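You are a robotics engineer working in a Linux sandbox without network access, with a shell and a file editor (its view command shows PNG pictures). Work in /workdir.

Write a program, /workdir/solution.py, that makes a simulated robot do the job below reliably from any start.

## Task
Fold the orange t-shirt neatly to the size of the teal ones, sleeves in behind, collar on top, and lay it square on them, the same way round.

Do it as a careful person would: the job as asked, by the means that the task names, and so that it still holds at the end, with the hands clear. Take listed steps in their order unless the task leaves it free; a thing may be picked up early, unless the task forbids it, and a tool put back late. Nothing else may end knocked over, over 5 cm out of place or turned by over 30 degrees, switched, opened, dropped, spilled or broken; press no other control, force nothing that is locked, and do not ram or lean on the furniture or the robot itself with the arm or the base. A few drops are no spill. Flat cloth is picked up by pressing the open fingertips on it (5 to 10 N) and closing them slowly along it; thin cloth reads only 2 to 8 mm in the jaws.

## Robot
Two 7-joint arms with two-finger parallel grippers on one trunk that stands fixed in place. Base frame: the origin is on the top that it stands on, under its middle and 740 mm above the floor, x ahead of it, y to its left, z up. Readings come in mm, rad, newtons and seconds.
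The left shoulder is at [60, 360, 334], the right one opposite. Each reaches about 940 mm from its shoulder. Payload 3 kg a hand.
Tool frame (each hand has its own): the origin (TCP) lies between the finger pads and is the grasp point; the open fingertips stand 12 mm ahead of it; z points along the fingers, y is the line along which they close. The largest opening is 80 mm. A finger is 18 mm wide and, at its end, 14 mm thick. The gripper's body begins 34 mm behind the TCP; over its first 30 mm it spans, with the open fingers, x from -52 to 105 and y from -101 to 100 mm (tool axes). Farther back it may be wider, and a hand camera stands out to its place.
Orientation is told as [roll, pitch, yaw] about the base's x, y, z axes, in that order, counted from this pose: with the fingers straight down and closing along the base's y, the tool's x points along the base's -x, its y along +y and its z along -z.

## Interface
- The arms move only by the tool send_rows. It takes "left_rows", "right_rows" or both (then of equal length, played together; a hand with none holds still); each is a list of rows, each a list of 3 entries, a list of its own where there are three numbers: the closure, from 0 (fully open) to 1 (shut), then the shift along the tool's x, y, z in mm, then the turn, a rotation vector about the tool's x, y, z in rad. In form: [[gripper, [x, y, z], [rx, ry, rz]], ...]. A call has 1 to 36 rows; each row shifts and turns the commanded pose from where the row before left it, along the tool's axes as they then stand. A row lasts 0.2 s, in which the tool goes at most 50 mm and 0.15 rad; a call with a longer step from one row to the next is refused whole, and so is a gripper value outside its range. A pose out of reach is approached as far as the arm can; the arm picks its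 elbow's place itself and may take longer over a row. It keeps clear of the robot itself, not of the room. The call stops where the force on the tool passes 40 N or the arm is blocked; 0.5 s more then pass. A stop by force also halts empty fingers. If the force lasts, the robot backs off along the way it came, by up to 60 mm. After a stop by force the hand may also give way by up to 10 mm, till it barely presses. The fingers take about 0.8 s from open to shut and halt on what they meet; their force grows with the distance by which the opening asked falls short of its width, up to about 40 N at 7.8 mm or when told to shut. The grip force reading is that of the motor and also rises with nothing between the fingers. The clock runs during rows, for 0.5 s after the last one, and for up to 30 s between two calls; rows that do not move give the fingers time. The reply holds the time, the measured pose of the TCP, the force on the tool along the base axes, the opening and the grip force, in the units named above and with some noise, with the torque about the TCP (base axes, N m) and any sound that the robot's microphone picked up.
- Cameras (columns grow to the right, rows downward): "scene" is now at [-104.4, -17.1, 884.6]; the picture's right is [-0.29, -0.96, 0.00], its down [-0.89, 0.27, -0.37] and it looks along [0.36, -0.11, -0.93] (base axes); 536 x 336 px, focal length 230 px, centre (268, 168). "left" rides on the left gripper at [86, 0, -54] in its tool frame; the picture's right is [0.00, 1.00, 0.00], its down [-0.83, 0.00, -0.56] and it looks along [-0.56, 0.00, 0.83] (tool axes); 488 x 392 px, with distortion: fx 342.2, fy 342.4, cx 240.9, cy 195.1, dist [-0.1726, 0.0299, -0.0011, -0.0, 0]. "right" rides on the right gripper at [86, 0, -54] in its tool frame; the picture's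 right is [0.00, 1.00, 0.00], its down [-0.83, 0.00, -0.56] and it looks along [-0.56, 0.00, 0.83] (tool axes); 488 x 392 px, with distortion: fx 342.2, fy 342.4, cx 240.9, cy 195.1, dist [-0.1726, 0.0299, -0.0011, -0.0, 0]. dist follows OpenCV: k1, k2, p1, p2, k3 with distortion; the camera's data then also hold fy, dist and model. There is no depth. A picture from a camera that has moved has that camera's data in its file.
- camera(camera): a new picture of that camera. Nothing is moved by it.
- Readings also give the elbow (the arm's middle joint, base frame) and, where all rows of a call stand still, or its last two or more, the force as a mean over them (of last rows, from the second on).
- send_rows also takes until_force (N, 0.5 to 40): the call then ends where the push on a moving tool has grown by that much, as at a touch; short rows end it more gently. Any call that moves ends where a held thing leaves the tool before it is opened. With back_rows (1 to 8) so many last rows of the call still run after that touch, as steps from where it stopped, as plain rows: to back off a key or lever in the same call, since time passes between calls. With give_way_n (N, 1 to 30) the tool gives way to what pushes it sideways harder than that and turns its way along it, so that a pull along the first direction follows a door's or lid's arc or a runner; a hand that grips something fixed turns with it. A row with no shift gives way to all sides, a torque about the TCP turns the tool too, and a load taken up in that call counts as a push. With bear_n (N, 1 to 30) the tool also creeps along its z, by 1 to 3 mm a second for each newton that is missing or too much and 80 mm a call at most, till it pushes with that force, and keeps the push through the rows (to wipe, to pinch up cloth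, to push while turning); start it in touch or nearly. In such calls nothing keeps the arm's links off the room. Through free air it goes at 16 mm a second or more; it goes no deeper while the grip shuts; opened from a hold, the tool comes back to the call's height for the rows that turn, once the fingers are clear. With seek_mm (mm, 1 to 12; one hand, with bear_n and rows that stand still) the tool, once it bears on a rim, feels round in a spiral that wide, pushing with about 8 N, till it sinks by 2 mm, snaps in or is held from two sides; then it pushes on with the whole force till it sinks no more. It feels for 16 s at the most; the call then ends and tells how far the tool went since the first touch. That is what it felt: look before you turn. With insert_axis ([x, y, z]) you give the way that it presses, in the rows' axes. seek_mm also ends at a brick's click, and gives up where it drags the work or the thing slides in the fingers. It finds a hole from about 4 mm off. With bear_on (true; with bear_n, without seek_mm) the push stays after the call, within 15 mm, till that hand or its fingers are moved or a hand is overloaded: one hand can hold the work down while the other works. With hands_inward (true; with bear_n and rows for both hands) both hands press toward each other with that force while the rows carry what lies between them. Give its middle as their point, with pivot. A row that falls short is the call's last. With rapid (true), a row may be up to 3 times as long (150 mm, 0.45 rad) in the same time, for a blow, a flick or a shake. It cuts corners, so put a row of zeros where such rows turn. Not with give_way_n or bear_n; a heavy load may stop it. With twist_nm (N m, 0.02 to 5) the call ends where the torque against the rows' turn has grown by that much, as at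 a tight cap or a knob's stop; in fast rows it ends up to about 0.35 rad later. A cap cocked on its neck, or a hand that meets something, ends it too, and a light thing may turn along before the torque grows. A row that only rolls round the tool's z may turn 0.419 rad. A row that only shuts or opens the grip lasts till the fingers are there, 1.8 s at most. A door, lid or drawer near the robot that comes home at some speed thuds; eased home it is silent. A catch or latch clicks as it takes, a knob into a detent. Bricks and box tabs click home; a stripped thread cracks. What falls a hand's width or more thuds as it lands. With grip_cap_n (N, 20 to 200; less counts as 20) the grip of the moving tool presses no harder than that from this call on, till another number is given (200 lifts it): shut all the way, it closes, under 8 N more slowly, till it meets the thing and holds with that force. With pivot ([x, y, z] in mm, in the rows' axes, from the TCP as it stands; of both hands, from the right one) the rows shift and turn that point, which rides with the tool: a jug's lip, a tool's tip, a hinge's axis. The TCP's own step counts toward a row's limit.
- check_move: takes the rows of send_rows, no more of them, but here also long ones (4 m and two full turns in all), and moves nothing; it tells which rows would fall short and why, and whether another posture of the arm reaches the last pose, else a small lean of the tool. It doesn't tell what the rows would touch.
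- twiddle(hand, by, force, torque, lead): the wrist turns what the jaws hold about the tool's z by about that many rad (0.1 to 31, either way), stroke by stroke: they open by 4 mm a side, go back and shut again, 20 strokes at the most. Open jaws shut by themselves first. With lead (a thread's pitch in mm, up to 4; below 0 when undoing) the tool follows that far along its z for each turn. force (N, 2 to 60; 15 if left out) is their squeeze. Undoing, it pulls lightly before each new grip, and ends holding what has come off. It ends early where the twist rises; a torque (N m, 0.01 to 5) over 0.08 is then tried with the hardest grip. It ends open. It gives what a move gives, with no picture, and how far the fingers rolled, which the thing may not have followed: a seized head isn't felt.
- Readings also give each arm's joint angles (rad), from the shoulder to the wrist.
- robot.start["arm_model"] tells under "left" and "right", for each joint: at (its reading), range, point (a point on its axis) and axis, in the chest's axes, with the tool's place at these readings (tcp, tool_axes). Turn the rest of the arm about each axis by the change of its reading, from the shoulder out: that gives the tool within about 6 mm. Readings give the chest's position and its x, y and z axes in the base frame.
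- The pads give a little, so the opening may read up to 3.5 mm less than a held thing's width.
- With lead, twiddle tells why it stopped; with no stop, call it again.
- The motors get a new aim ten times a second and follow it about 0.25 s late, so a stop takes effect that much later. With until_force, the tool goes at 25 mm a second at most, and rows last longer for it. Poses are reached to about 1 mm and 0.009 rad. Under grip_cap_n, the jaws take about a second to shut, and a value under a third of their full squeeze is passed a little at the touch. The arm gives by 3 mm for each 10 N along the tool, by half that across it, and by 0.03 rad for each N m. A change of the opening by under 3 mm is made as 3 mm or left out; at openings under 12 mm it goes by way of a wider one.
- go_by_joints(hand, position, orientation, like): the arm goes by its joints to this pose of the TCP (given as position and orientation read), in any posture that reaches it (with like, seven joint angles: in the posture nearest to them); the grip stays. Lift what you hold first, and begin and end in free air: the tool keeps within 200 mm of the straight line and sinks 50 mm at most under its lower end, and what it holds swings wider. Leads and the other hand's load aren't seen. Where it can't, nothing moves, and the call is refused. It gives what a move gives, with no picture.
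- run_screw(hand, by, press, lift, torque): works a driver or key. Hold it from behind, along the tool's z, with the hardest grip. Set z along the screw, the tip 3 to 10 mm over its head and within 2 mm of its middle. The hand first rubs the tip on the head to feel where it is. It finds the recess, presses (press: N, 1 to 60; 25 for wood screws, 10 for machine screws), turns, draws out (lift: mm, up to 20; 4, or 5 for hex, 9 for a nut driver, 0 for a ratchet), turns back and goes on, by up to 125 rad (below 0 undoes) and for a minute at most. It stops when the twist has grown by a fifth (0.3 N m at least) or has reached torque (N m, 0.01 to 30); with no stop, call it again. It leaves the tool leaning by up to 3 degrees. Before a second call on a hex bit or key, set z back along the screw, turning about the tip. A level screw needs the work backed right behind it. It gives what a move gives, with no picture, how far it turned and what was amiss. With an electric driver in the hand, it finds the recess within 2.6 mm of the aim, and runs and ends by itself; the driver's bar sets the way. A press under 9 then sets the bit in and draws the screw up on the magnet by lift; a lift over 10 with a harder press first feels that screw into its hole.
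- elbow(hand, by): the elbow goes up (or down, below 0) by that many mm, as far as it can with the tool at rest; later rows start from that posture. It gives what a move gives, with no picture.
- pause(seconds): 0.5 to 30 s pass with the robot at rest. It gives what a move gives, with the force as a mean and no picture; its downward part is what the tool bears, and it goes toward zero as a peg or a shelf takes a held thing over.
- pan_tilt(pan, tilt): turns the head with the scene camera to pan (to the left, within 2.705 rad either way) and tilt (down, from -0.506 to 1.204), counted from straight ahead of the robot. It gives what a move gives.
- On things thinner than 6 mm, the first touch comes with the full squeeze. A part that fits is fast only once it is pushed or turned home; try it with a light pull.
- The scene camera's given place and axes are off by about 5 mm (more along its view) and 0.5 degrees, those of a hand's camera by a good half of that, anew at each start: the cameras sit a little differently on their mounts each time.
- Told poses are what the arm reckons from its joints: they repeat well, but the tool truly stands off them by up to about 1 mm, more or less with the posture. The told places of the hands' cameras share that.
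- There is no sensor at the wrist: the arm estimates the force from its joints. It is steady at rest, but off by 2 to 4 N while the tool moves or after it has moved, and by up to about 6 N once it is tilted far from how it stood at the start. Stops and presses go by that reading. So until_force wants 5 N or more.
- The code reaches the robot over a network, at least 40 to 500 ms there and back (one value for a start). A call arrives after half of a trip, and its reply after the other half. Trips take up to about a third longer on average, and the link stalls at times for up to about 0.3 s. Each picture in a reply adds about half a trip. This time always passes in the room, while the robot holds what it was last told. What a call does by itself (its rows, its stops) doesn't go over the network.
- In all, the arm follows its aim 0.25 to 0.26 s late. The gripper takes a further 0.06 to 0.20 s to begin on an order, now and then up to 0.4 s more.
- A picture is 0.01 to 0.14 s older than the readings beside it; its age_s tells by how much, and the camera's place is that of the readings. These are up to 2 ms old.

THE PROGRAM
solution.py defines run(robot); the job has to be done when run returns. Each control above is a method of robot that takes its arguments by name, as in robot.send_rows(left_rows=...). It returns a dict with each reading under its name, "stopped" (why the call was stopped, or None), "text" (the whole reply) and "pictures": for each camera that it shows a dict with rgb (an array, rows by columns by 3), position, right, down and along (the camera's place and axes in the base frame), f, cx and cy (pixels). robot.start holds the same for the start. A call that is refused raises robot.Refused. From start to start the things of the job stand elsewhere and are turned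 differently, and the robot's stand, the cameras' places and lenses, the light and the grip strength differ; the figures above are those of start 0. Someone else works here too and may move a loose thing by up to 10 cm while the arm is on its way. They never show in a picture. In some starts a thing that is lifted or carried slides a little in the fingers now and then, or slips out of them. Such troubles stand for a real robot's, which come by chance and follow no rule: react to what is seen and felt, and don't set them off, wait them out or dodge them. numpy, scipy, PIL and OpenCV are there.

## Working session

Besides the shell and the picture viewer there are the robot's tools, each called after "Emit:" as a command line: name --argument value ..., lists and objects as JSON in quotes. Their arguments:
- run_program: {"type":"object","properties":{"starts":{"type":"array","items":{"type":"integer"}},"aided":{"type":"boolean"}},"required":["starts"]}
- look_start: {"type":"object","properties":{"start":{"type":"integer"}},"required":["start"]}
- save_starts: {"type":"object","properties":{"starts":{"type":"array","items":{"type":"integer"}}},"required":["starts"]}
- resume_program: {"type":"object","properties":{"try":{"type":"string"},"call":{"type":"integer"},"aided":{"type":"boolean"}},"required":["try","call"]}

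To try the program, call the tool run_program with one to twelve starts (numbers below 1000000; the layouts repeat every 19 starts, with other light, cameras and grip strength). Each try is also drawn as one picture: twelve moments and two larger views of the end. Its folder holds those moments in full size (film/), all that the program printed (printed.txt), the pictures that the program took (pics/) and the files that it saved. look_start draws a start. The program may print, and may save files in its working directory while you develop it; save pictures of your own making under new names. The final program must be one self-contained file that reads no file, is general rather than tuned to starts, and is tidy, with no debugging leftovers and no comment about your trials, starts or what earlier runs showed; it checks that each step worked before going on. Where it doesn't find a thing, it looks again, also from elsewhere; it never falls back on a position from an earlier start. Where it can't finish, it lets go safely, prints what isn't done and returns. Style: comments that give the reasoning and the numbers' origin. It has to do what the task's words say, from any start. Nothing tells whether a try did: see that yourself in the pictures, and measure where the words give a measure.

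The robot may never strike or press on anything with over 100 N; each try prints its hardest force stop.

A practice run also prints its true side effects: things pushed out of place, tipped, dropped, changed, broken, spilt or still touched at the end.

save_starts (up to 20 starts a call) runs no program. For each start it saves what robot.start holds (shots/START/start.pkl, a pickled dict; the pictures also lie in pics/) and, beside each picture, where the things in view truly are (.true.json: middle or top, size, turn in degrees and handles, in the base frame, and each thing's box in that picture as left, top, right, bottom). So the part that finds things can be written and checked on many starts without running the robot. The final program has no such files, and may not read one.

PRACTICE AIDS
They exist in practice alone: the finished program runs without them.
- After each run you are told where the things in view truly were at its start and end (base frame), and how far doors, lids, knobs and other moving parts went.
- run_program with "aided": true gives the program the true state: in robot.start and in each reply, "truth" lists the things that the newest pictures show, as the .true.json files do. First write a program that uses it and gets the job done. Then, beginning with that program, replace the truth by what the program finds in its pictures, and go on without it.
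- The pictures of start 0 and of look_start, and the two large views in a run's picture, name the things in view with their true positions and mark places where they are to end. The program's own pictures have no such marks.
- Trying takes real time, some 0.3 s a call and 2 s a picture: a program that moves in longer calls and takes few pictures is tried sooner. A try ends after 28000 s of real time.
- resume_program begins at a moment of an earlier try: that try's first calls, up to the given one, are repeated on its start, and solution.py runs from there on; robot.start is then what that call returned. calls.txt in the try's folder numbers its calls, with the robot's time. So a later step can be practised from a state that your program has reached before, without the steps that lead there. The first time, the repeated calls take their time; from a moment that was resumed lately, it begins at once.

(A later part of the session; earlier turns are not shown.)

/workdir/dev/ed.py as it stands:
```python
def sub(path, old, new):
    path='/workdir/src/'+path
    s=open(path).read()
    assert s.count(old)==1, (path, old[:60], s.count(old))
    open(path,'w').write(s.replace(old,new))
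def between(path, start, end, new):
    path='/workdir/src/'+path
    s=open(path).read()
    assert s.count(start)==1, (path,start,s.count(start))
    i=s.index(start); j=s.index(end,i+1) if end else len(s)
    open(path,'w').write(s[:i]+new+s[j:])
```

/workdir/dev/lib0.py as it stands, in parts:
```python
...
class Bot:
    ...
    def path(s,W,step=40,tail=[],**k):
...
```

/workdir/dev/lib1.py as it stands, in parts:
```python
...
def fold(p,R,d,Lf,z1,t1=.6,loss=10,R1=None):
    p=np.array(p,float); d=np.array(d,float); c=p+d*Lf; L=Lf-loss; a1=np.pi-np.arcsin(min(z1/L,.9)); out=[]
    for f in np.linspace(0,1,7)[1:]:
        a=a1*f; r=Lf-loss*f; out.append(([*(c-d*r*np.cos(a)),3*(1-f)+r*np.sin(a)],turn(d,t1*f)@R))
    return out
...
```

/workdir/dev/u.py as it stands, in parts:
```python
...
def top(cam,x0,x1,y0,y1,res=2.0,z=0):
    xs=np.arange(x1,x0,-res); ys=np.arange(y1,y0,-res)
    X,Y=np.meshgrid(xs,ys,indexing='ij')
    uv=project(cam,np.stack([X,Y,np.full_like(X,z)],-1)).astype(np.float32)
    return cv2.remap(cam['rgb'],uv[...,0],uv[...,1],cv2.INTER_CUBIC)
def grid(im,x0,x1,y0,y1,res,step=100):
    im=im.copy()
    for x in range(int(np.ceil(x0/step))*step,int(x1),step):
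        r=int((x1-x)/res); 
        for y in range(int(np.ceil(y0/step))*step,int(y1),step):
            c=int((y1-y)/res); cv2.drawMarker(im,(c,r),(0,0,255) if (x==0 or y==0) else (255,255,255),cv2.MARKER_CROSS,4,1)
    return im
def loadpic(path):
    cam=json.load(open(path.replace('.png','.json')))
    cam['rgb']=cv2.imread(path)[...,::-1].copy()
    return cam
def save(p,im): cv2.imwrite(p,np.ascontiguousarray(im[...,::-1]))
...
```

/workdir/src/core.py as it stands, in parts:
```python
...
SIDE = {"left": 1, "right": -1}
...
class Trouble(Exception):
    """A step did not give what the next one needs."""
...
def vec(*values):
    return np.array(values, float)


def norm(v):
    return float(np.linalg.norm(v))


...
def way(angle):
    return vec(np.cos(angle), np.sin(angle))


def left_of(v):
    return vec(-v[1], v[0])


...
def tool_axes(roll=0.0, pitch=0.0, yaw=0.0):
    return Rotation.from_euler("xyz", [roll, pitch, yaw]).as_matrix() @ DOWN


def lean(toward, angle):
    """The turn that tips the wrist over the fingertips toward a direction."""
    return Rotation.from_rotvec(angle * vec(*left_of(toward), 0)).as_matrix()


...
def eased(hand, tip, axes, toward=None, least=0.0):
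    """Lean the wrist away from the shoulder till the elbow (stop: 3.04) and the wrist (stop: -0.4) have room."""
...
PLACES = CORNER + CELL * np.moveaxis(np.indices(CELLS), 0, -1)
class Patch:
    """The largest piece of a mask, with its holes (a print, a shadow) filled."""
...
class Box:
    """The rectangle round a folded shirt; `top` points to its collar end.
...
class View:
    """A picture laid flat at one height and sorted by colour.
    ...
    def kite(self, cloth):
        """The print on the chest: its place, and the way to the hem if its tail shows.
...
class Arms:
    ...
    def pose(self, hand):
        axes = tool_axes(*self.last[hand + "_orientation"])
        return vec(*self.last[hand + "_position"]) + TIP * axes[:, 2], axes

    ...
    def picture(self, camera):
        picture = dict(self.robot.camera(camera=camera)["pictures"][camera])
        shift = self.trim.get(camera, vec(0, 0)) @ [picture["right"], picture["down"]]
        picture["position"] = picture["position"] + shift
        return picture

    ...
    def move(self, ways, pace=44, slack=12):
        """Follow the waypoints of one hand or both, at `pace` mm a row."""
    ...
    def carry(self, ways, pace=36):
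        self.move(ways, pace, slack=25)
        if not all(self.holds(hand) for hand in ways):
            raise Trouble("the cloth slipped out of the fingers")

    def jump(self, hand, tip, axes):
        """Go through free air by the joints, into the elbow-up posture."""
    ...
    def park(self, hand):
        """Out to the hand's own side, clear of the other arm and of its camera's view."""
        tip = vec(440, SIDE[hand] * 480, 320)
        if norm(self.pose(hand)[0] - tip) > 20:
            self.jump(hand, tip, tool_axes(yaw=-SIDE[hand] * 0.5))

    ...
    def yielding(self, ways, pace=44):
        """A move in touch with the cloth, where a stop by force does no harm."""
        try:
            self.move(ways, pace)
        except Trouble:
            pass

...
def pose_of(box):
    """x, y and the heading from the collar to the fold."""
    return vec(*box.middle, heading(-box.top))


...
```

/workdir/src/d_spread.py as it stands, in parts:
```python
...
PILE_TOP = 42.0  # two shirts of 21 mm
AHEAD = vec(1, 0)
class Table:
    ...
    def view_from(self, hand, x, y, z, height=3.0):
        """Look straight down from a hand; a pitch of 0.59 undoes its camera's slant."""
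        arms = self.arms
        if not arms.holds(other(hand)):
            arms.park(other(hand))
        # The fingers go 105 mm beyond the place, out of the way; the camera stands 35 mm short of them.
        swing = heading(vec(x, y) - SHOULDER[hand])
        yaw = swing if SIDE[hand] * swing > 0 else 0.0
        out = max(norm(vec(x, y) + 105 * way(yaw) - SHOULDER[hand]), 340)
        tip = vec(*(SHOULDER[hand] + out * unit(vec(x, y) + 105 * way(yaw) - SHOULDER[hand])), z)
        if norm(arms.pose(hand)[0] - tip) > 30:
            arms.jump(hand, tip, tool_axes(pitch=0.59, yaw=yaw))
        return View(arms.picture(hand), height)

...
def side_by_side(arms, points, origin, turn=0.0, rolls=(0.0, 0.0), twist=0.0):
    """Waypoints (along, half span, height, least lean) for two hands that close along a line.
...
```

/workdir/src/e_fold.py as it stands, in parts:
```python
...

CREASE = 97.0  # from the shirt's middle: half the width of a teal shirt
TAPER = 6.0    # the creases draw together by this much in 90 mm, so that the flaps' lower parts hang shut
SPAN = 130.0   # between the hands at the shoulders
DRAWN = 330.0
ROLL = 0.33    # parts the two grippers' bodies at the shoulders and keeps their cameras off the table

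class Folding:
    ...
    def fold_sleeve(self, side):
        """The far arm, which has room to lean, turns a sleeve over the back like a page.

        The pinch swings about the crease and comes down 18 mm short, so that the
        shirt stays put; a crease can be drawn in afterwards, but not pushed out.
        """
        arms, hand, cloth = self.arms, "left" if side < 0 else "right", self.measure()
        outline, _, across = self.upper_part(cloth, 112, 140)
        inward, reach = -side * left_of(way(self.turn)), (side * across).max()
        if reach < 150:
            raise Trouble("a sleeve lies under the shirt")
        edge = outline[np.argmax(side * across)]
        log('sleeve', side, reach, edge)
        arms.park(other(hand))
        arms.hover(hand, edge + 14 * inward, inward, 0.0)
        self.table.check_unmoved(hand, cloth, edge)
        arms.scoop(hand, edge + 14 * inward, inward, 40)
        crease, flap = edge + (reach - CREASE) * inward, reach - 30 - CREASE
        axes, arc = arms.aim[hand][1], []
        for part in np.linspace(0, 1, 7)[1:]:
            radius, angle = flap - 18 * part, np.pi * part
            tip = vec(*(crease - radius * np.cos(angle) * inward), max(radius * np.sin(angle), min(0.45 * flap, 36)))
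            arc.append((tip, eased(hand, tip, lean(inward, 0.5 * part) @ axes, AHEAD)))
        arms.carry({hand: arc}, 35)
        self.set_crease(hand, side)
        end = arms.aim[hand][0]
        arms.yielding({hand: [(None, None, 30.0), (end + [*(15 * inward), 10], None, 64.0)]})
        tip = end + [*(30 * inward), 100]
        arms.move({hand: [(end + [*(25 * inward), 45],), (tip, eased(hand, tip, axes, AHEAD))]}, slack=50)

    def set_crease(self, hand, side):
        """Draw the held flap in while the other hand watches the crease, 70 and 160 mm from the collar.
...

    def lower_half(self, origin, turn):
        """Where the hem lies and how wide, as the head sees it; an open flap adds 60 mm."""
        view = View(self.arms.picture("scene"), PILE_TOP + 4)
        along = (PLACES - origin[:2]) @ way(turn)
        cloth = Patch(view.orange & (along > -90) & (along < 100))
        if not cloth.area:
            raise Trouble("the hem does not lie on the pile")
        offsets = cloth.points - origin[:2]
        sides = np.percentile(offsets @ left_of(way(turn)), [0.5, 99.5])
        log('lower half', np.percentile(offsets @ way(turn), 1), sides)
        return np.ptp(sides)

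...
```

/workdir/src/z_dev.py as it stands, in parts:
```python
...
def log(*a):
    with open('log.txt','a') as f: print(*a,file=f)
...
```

View /tmp/m0.png

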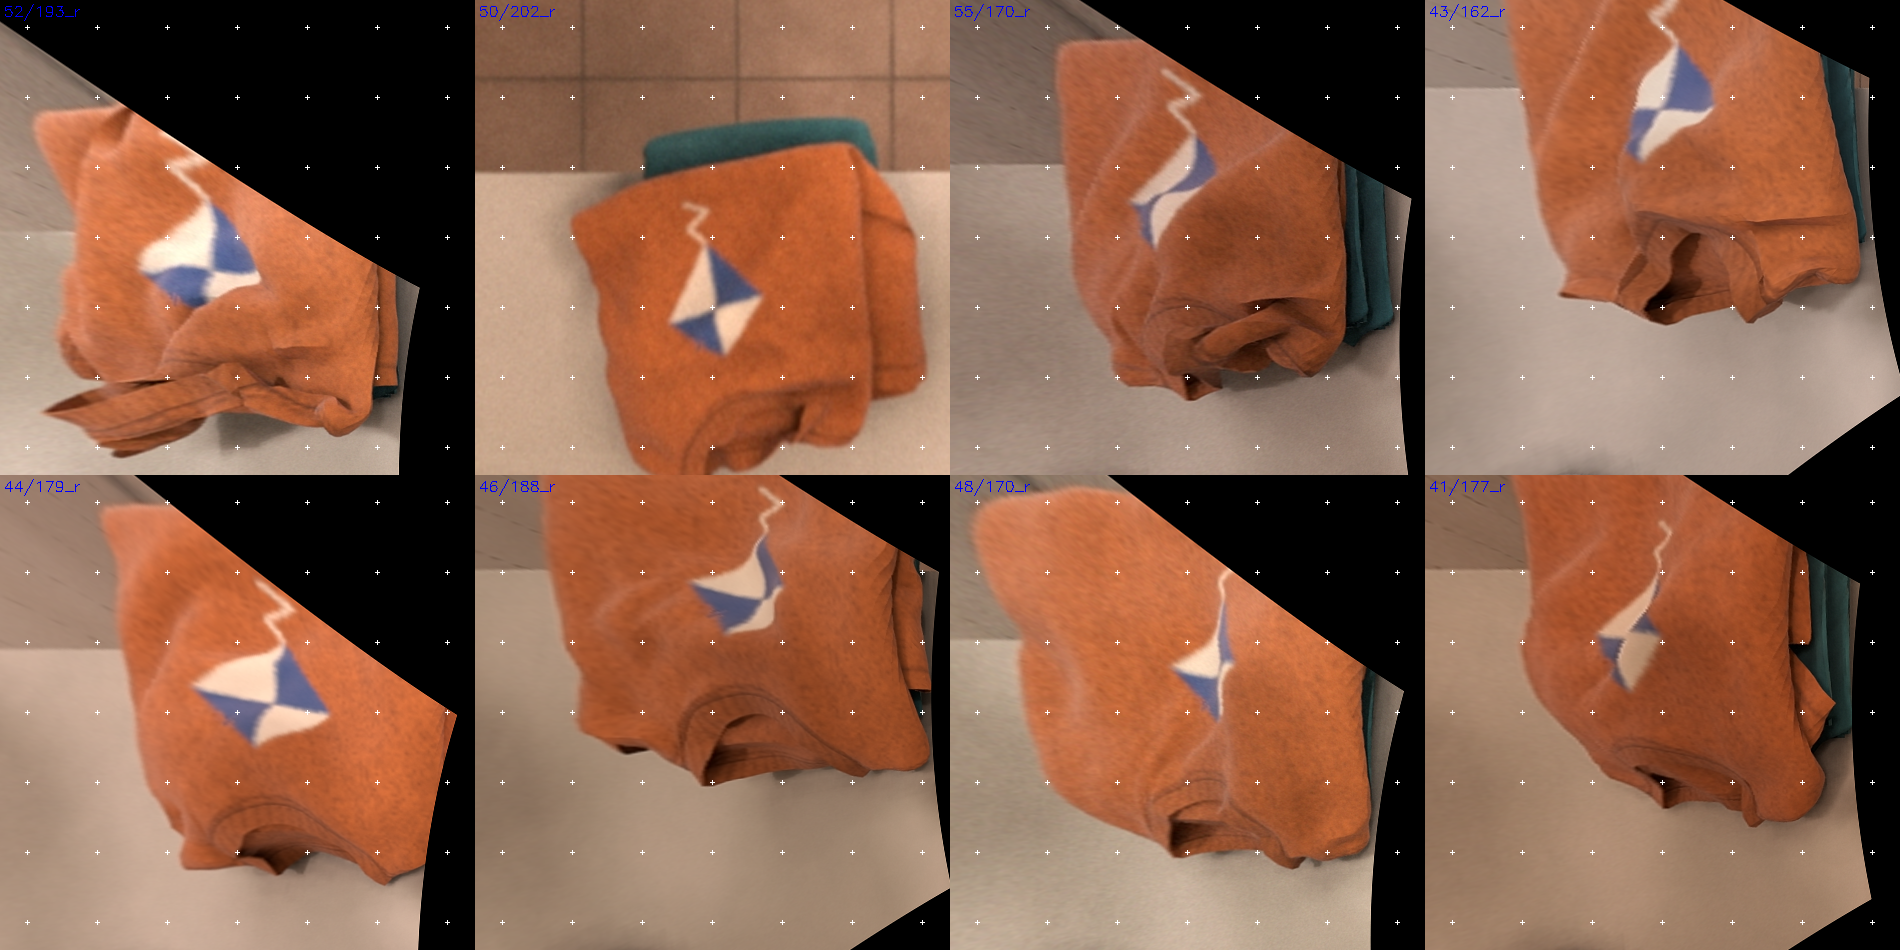

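```bash
cd /workdir/runs; for s in 41 43 44 46 48 50 52 55; do echo "$s $(grep -A3 -B3 '^edges' 062_start$s/log.txt | grep '^pic' | head -1 | cut -c1-170) | $(grep '^pic' 062_start$s/log.txt | tail -1 | cut -c1-170)"; done; tail -12 062_start43/printed.txt | cut -c1-600; cat ../shots/0/pics/000_scene.true.json | head -c 2500; cat ../dev/pl.py
```

```text
41 pic right [[388, 143, 52], [345, 207, 48], [340, 171, 43], [352, 92, 43]] [274.0, 210.0, 2.0] 0.32 80.0 | pic scene [[238, 487, 52], [231, 563, 48], [208, 534, 43], [182, 459, 43]] [186.0, 579.0, 2.0] 0.3 80.0
43 pic right [[386, 178, 50], [353, 196, 49], [391, 146, 52], [330, 143, 47]] [298.0, 154.0, 29.0] 0.29 78.0 | pic scene [[300, 323, 50], [266, 340, 49], [306, 291, 52], [246, 287, 45]] [217.0, 297.0, 26.0] 0.3 78.0
44 pic right [[308, 27, 6], [312, 179, 51], [323, 216, 51], [317, 171, 50]] [246.0, 181.0, 2.0] 0.35 77.0 | pic left [[255, 296, 10], [237, 408, 51], [240, 446, 51], [244, 402, 50]] [171.0, 397.0, 2.0] 0.32 77.0
46 pic right [[372, 109, 50], [350, 243, 47], [401, 160, 49], [382, 164, 46]] [307.0, 169.0, 15.0] 0.32 81.0 | pic scene [[335, 447, 47], [204, 514, 49], [292, 489, 69], [281, 476, 60]] [230.0, 421.0, 43.0] 0.27 93.0
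48 pic right [[314, 131, 45], [311, 267, 46], [390, 216, 48], [304, 142, 45]] [244.0, 193.0, 4.0] 0.34 75.0 | pic left [[223, 438, 45], [212, 575, 47], [294, 527, 48], [213, 448, 46]] [152.0, 495.0, 4.0] 0.33 75.0
50 pic right [[245, 42, 27], [231, 181, 54], [281, 180, 48], [287, 158, 49]] [182.0, 179.0, 45.0] 0.33 74.0 | pic scene [[57, 55, 27], [131, 175, 53], [170, 144, 47], [162, 122, 48]] [90.0, 202.0, 40.0] 0.33 73.0
52 pic right [[243, 129, 47], [248, 298, 53], [296, 205, 53], [276, 181, 70]] [243.0, 209.0, 70.0] 0.29 82.0 | pic scene [[177, 441, 47], [130, 625, 53], [172, 522, 48], [162, 507, 76]] [75.0, 502.0, 43.0] 0.29 106.0
55 pic right [[321, 166, 46], [296, 189, 45], [338, 150, 63], [275, 141, 45]] [241.0, 188.0, 43.0] 0.28 87.0 | pic scene [[263, 578, 46], [244, 605, 45], [277, 558, 62], [213, 560, 44]] [187.0, 609.0, 19.0] 0.29 81.0
{"time_s": 0.0, "things": [{"name": "orange t-shirt", "centre": [232.0, -69.0, 22.0], "corners": [[339.0, -37.0, 15.0], [215.0, 25.0, 17.0], [131.0, -115.0, 11.0], [303.0, -177.0, 5.0]], "top_z": 65.0, "own_corners": [[279.0, -39.0, 3.0], [229.0, -75.0, 2.0], [191.0, -12.0, 1.0], [291.0, -177.0, 2.0]], "lies_open": 0.22, "neck": [191.0, -110.0, 2.0], "box": [231, 147, 282, 193]}]}import sys,time; sys.path.insert(0,'/workdir/src')
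import core; from core import *
core.log=lambda *a: print('   ',*a)
L={0:(290,264,88,496),1:(289,472,93,493),2:(292,431,91,488),3:(282,493,60,496),5:(335,328,100,490),6:(290,408,101,442),7:(135,570,62,346),8:(276,472,82,490),9:(312,253,89,494),10:(274,495,87,447),11:(306,483,102,489),12:(215,160,67,399),13:(300,484,68,487),14:(81,586,71,396),15:(167,544,82,396),16:(281,409,108,494),17:(242,575,89,445),18:(286,403,92,440),4:(170,-167,-99,501)}
for k,(x,y,yaw,E) in L.items():
    if len(sys.argv)>1 and str(k) not in sys.argv[1].split(','): continue
    t=Table(None); t.edge=E; t.free_edge=k!=4; t.wall=605 if k==4 else np.inf; s=Sliding(None,t)
    t.home=vec(x,y,np.radians(yaw-90)); lane=-np.interp(E,[346,396,445,490],[0,40,80,100]); W=vec(t.farthest_pile(),(lane+210)*np.sign(y),0); H=vec(x,y,np.radians(yaw-90))
    print(k,H.round(2),W)
    for a,b,l in ((H,W,False),(W,H,True)):
        t0=time.time()
        try: s.plan(a,b,15,FEET,set())
        except Trouble as e: print('    ',e)
        if time.time()-t0>2: print('    %.1fs'%(time.time()-t0))
```

```bash
cd /workdir; cp -r src src_old6; cat dev/ed.py; python - <<'E'
import sys; sys.path.insert(0,'/workdir/dev')
from u import *
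c=loadpic('/workdir/runs/062_start43/pics/006_left.png')
box=(190,490,170,470); a=grid(top(c,*box,.4,20),*box,.4,50)
c=loadpic('/workdir/runs/062_start43/pics/130_left.png')
box=(290,590,20,320); b=grid(top(c,*box,.4,20),*box,.4,50)
save('/tmp/m0.png',np.hstack([a,b]))
E
```

```text
def sub(path, old, new):
    path='/workdir/src/'+path
    s=open(path).read()
    assert s.count(old)==1, (path, old[:60], s.count(old))
    open(path,'w').write(s.replace(old,new))
def between(path, start, end, new):
    path='/workdir/src/'+path
    s=open(path).read()
    assert s.count(start)==1, (path,start,s.count(start))
    i=s.index(start); j=s.index(end,i+1) if end else len(s)
    open(path,'w').write(s[:i]+new+s[j:])
```

View /tmp/m0.png

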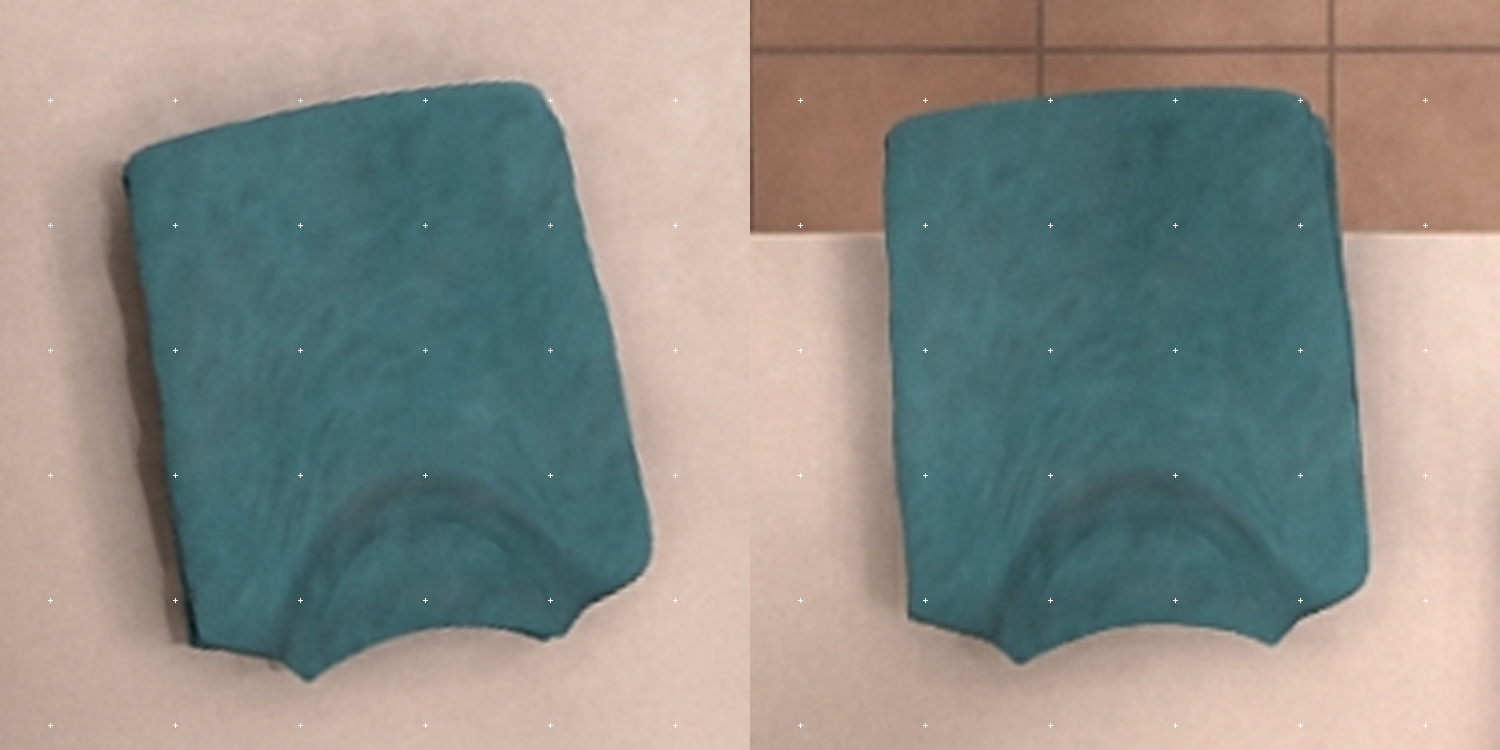

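```bash
cd /workdir; cat > /tmp/e1.py <<'E'
import sys; sys.path.insert(0,'/workdir/dev')
from ed import *
F='e_fold.py'
sub(F,'CREASE = 97.0  # from','CREASE = 92.0  # from')
sub(F,'DRAWN = 330.0\n','')
sub(F,'''        arms.carry({hand: arc}, 35)
        self.set_crease(hand, side)
        end = arms.aim[hand][0]
        arms.yielding({hand: [(None, None, 30.0), (end + [*(15 * inward), 10], None, 64.0)]})
''','''

        def held(height, angle):
            tip = vec(*(arms.aim[hand][0] if arc is None else arc[-1][0])[:2], height)
            return tip, eased(hand, tip, lean(inward, angle) @ axes, AHEAD)

        arms.carry({hand: arc + [held(20, 0.2)]}, 35)
        self.set_crease(hand, side)
        arc = None
        end, leaning = held(28, 0.42)
        arms.yielding({hand: [(end, leaning), (None, None, 30.0), (end + [*(15 * inward), 14], None, 64.0)]})
'''.lstrip('\n').join(['\n','']))
between(F,'    def lower_half(',None,'''    def head_error(self):
        """How far the head's camera misplaces the pile, which a hand has seen from right above."""
        for hand in SIDE:
            self.arms.park(hand)
        teal = Patch(View(self.arms.picture("scene"), PILE_TOP / 2).teal)
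        error = Box(teal, self.table.pile.top).middle - self.table.pile.middle if teal.area > 30000 else vec(0, 0)
        log('head error', error, teal.area)
        return error if norm(error) < 30 else vec(0, 0)

    def lower_half(self, origin, turn):
        """Where the hem lies and where the sides, as the head sees them."""
        view = View(self.arms.picture("scene"), PILE_TOP + 6)
        along = (PLACES - origin) @ way(turn)
        cloth = Patch(view.orange & (along > -90) & (along < 120))
        if not cloth.area:
            raise Trouble("the hem does not lie on the pile")
        offsets = cloth.points - origin
        hem, sides = np.percentile(offsets @ way(turn), 2), np.percentile(offsets @ left_of(way(turn)), [0.5, 99.5])
        log('lower half', round(hem), sides.round())
        return hem, sides

    def fold_over(self, error):
        """Hang the strip, so that its flaps fall shut; lay its hem half on the pile, and the collar on that.

        The hem is set down a little short and drawn up over the pile's edge, which
        flattens it and sets its place. Then the hands come back on an arc about the fold.
        """
        arms, table = self.arms, self.table
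        turn, half = pose_of(table.pile)[2], SPAN / 2
        origin = vec(*(table.pile.middle - table.pile.length / 2 * way(turn)), PILE_TOP)
        x = arms.aim["left"][0][0]
        arms.carry(side_by_side(arms, [(x - 5, half, 70), (x - 30, half, 270), (max(x - 80, origin[0]), half, 500)],
                                (0, self.neck[1], 0), 0.0, (ROLL, ROLL)))

        def path(points, more=0.0, twist=0.0, aside=0.0):
            rolls = ROLL + more + table.side * vec(-0.13, 0.13)  # the wrist nearer to its shoulder needs the room
            return side_by_side(arms, [(x, half, z, *(least or [0.25])) for x, z, *least in points],
                                origin + [*(aside * left_of(way(turn))), 0], turn, rolls, twist)

        drawn, aside = 290.0, 0.0
        for n, cupped in enumerate(((0.0, 0.0), (0.0, 0.0), (0.2, 0.3), (0.2, 0.5))):
            arms.carry(path([(150, 330)] * (n > 0) + [(0, 458), (-15, 450), (-15, 445), (-15, 440)], *cupped, aside), 30)
            arms.carry(path([(0, 400), (65, 345), (200, 235)], *cupped, aside), 30)
            arms.carry(path([(drawn, 155)], aside=aside), 24)
            hem, sides = self.lower_half(origin[:2] + error, turn)
            if abs(sides).max() < 106 and hem < 22:
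                break
            drawn -= max(hem, 0)
            if np.ptp(sides) < 212:
                aside = np.clip(aside - sides.mean(), -20, 20)
        if hem < 4:
            arms.carry(path([(drawn + min(8 - hem, 60), 155)], aside=aside), 16)
            self.lower_half(origin[:2] + error, turn)
        arms.carry(path([(240, 180), (200, 160, 0.35), (150, 112, 0.35)], aside=aside / 2), 30)
        self.release(path, turn)

    def release(self, path, turn):
        arms, back = self.arms, -vec(*way(turn), 0)
        least = 0.35 if VARIANT[0] == 'D' else -0.2
        if VARIANT[0] == 'A':
            arms.carry(path([(125, 70, 0.2), (108, 42, 0.0), (100, 26, -0.2)]), 24)
        else:
            arms.carry(path([(110, 72, max(least, 0.2)), (84, 46, max(least, 0.0)), (66, 32, least)]), 24)
        arms.picture("scene"); arms.picture("right")
        if VARIANT[0] == 'A':
            arms.yielding({hand: [(None, None, 24.0)] for hand in SIDE})
            arms.picture("right")
            arms.yielding({hand: [(arms.aim[hand][0] + 40 * back - [0, 0, 10],)] for hand in SIDE}, 12)
        else:
            arms.yielding({hand: [(arms.aim[hand][0] + 22 * back + [0, 0, 4], None, 56.0, 4)] for hand in SIDE})
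            arms.picture("right")
            if VARIANT[0] != 'B':
                arms.yielding({hand: [(arms.aim[hand][0] + 75 * back,)] for hand in SIDE}, 16)
        arms.picture("right")
        clear = {hand: arms.aim[hand][0] + [0, side * 25, 110] for hand, side in SIDE.items()}
        arms.move({hand: [(tip - [0, side * 20, 55],), (tip, eased(hand, tip, arms.aim[hand][1], AHEAD))]
                   for (hand, side), tip in zip(SIDE.items(), clear.values())}, slack=60)

    def faults(self):
        """How the folded shirt differs from the pile under it, in mm at each of its four edges."""
        pile = self.table.pile
        view = self.table.view_from("left" if pile.middle[1] > 60 else "right", *pile.middle, 400, PILE_TOP + 10)
        cloth = Patch(view.orange)
        offsets = cloth.points - pile.middle
        edges = [np.percentile(offsets @ d, 99.8) - size for d, size in
                 ((pile.top, 117), (-pile.top, 110), (pile.side, 93), (-pile.side, 93))]
        log('edges', np.round(edges), view.kite(cloth))
        return edges
''')
S='d_spread.py'
sub(S,'''        if norm(arms.pose(hand)[0] - tip) > 30:
            arms.jump(hand, tip, tool_axes(pitch=0.59, yaw=yaw))
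''','''        axes = tool_axes(pitch=0.59, yaw=yaw)
        if norm(arms.pose(hand)[0] - tip) > 30 and not arms.jump(hand, tip, axes):
            arms.park(hand)
            arms.jump(hand, tip, axes)
''')
E
python /tmp/e1.py; sed -n '/def fold_sleeve(/,/def set_crease/p' src/e_fold.py
```

```text
    def fold_sleeve(self, side):
        """The far arm, which has room to lean, turns a sleeve over the back like a page.

        The pinch swings about the crease and comes down 18 mm short, so that the
        shirt stays put; a crease can be drawn in afterwards, but not pushed out.
        """
        arms, hand, cloth = self.arms, "left" if side < 0 else "right", self.measure()
        outline, _, across = self.upper_part(cloth, 112, 140)
        inward, reach = -side * left_of(way(self.turn)), (side * across).max()
        if reach < 150:
            raise Trouble("a sleeve lies under the shirt")
        edge = outline[np.argmax(side * across)]
        log('sleeve', side, reach, edge)
        arms.park(other(hand))
        arms.hover(hand, edge + 14 * inward, inward, 0.0)
        self.table.check_unmoved(hand, cloth, edge)
        arms.scoop(hand, edge + 14 * inward, inward, 40)
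        crease, flap = edge + (reach - CREASE) * inward, reach - 30 - CREASE
        axes, arc = arms.aim[hand][1], []
        for part in np.linspace(0, 1, 7)[1:]:
            radius, angle = flap - 18 * part, np.pi * part
            tip = vec(*(crease - radius * np.cos(angle) * inward), max(radius * np.sin(angle), min(0.45 * flap, 36)))
            arc.append((tip, eased(hand, tip, lean(inward, 0.5 * part) @ axes, AHEAD)))

        def held(height, angle):
            tip = vec(*(arms.aim[hand][0] if arc is None else arc[-1][0])[:2], height)
            return tip, eased(hand, tip, lean(inward, angle) @ axes, AHEAD)

        arms.carry({hand: arc + [held(20, 0.2)]}, 35)
        self.set_crease(hand, side)
        arc = None
        end, leaning = held(28, 0.42)
        arms.yielding({hand: [(end, leaning), (None, None, 30.0), (end + [*(15 * inward), 14], None, 64.0)]})
        tip = end + [*(30 * inward), 100]
        arms.move({hand: [(end + [*(25 * inward), 45],), (tip, eased(hand, tip, axes, AHEAD))]}, slack=50)

    def set_crease(self, hand, side):
```

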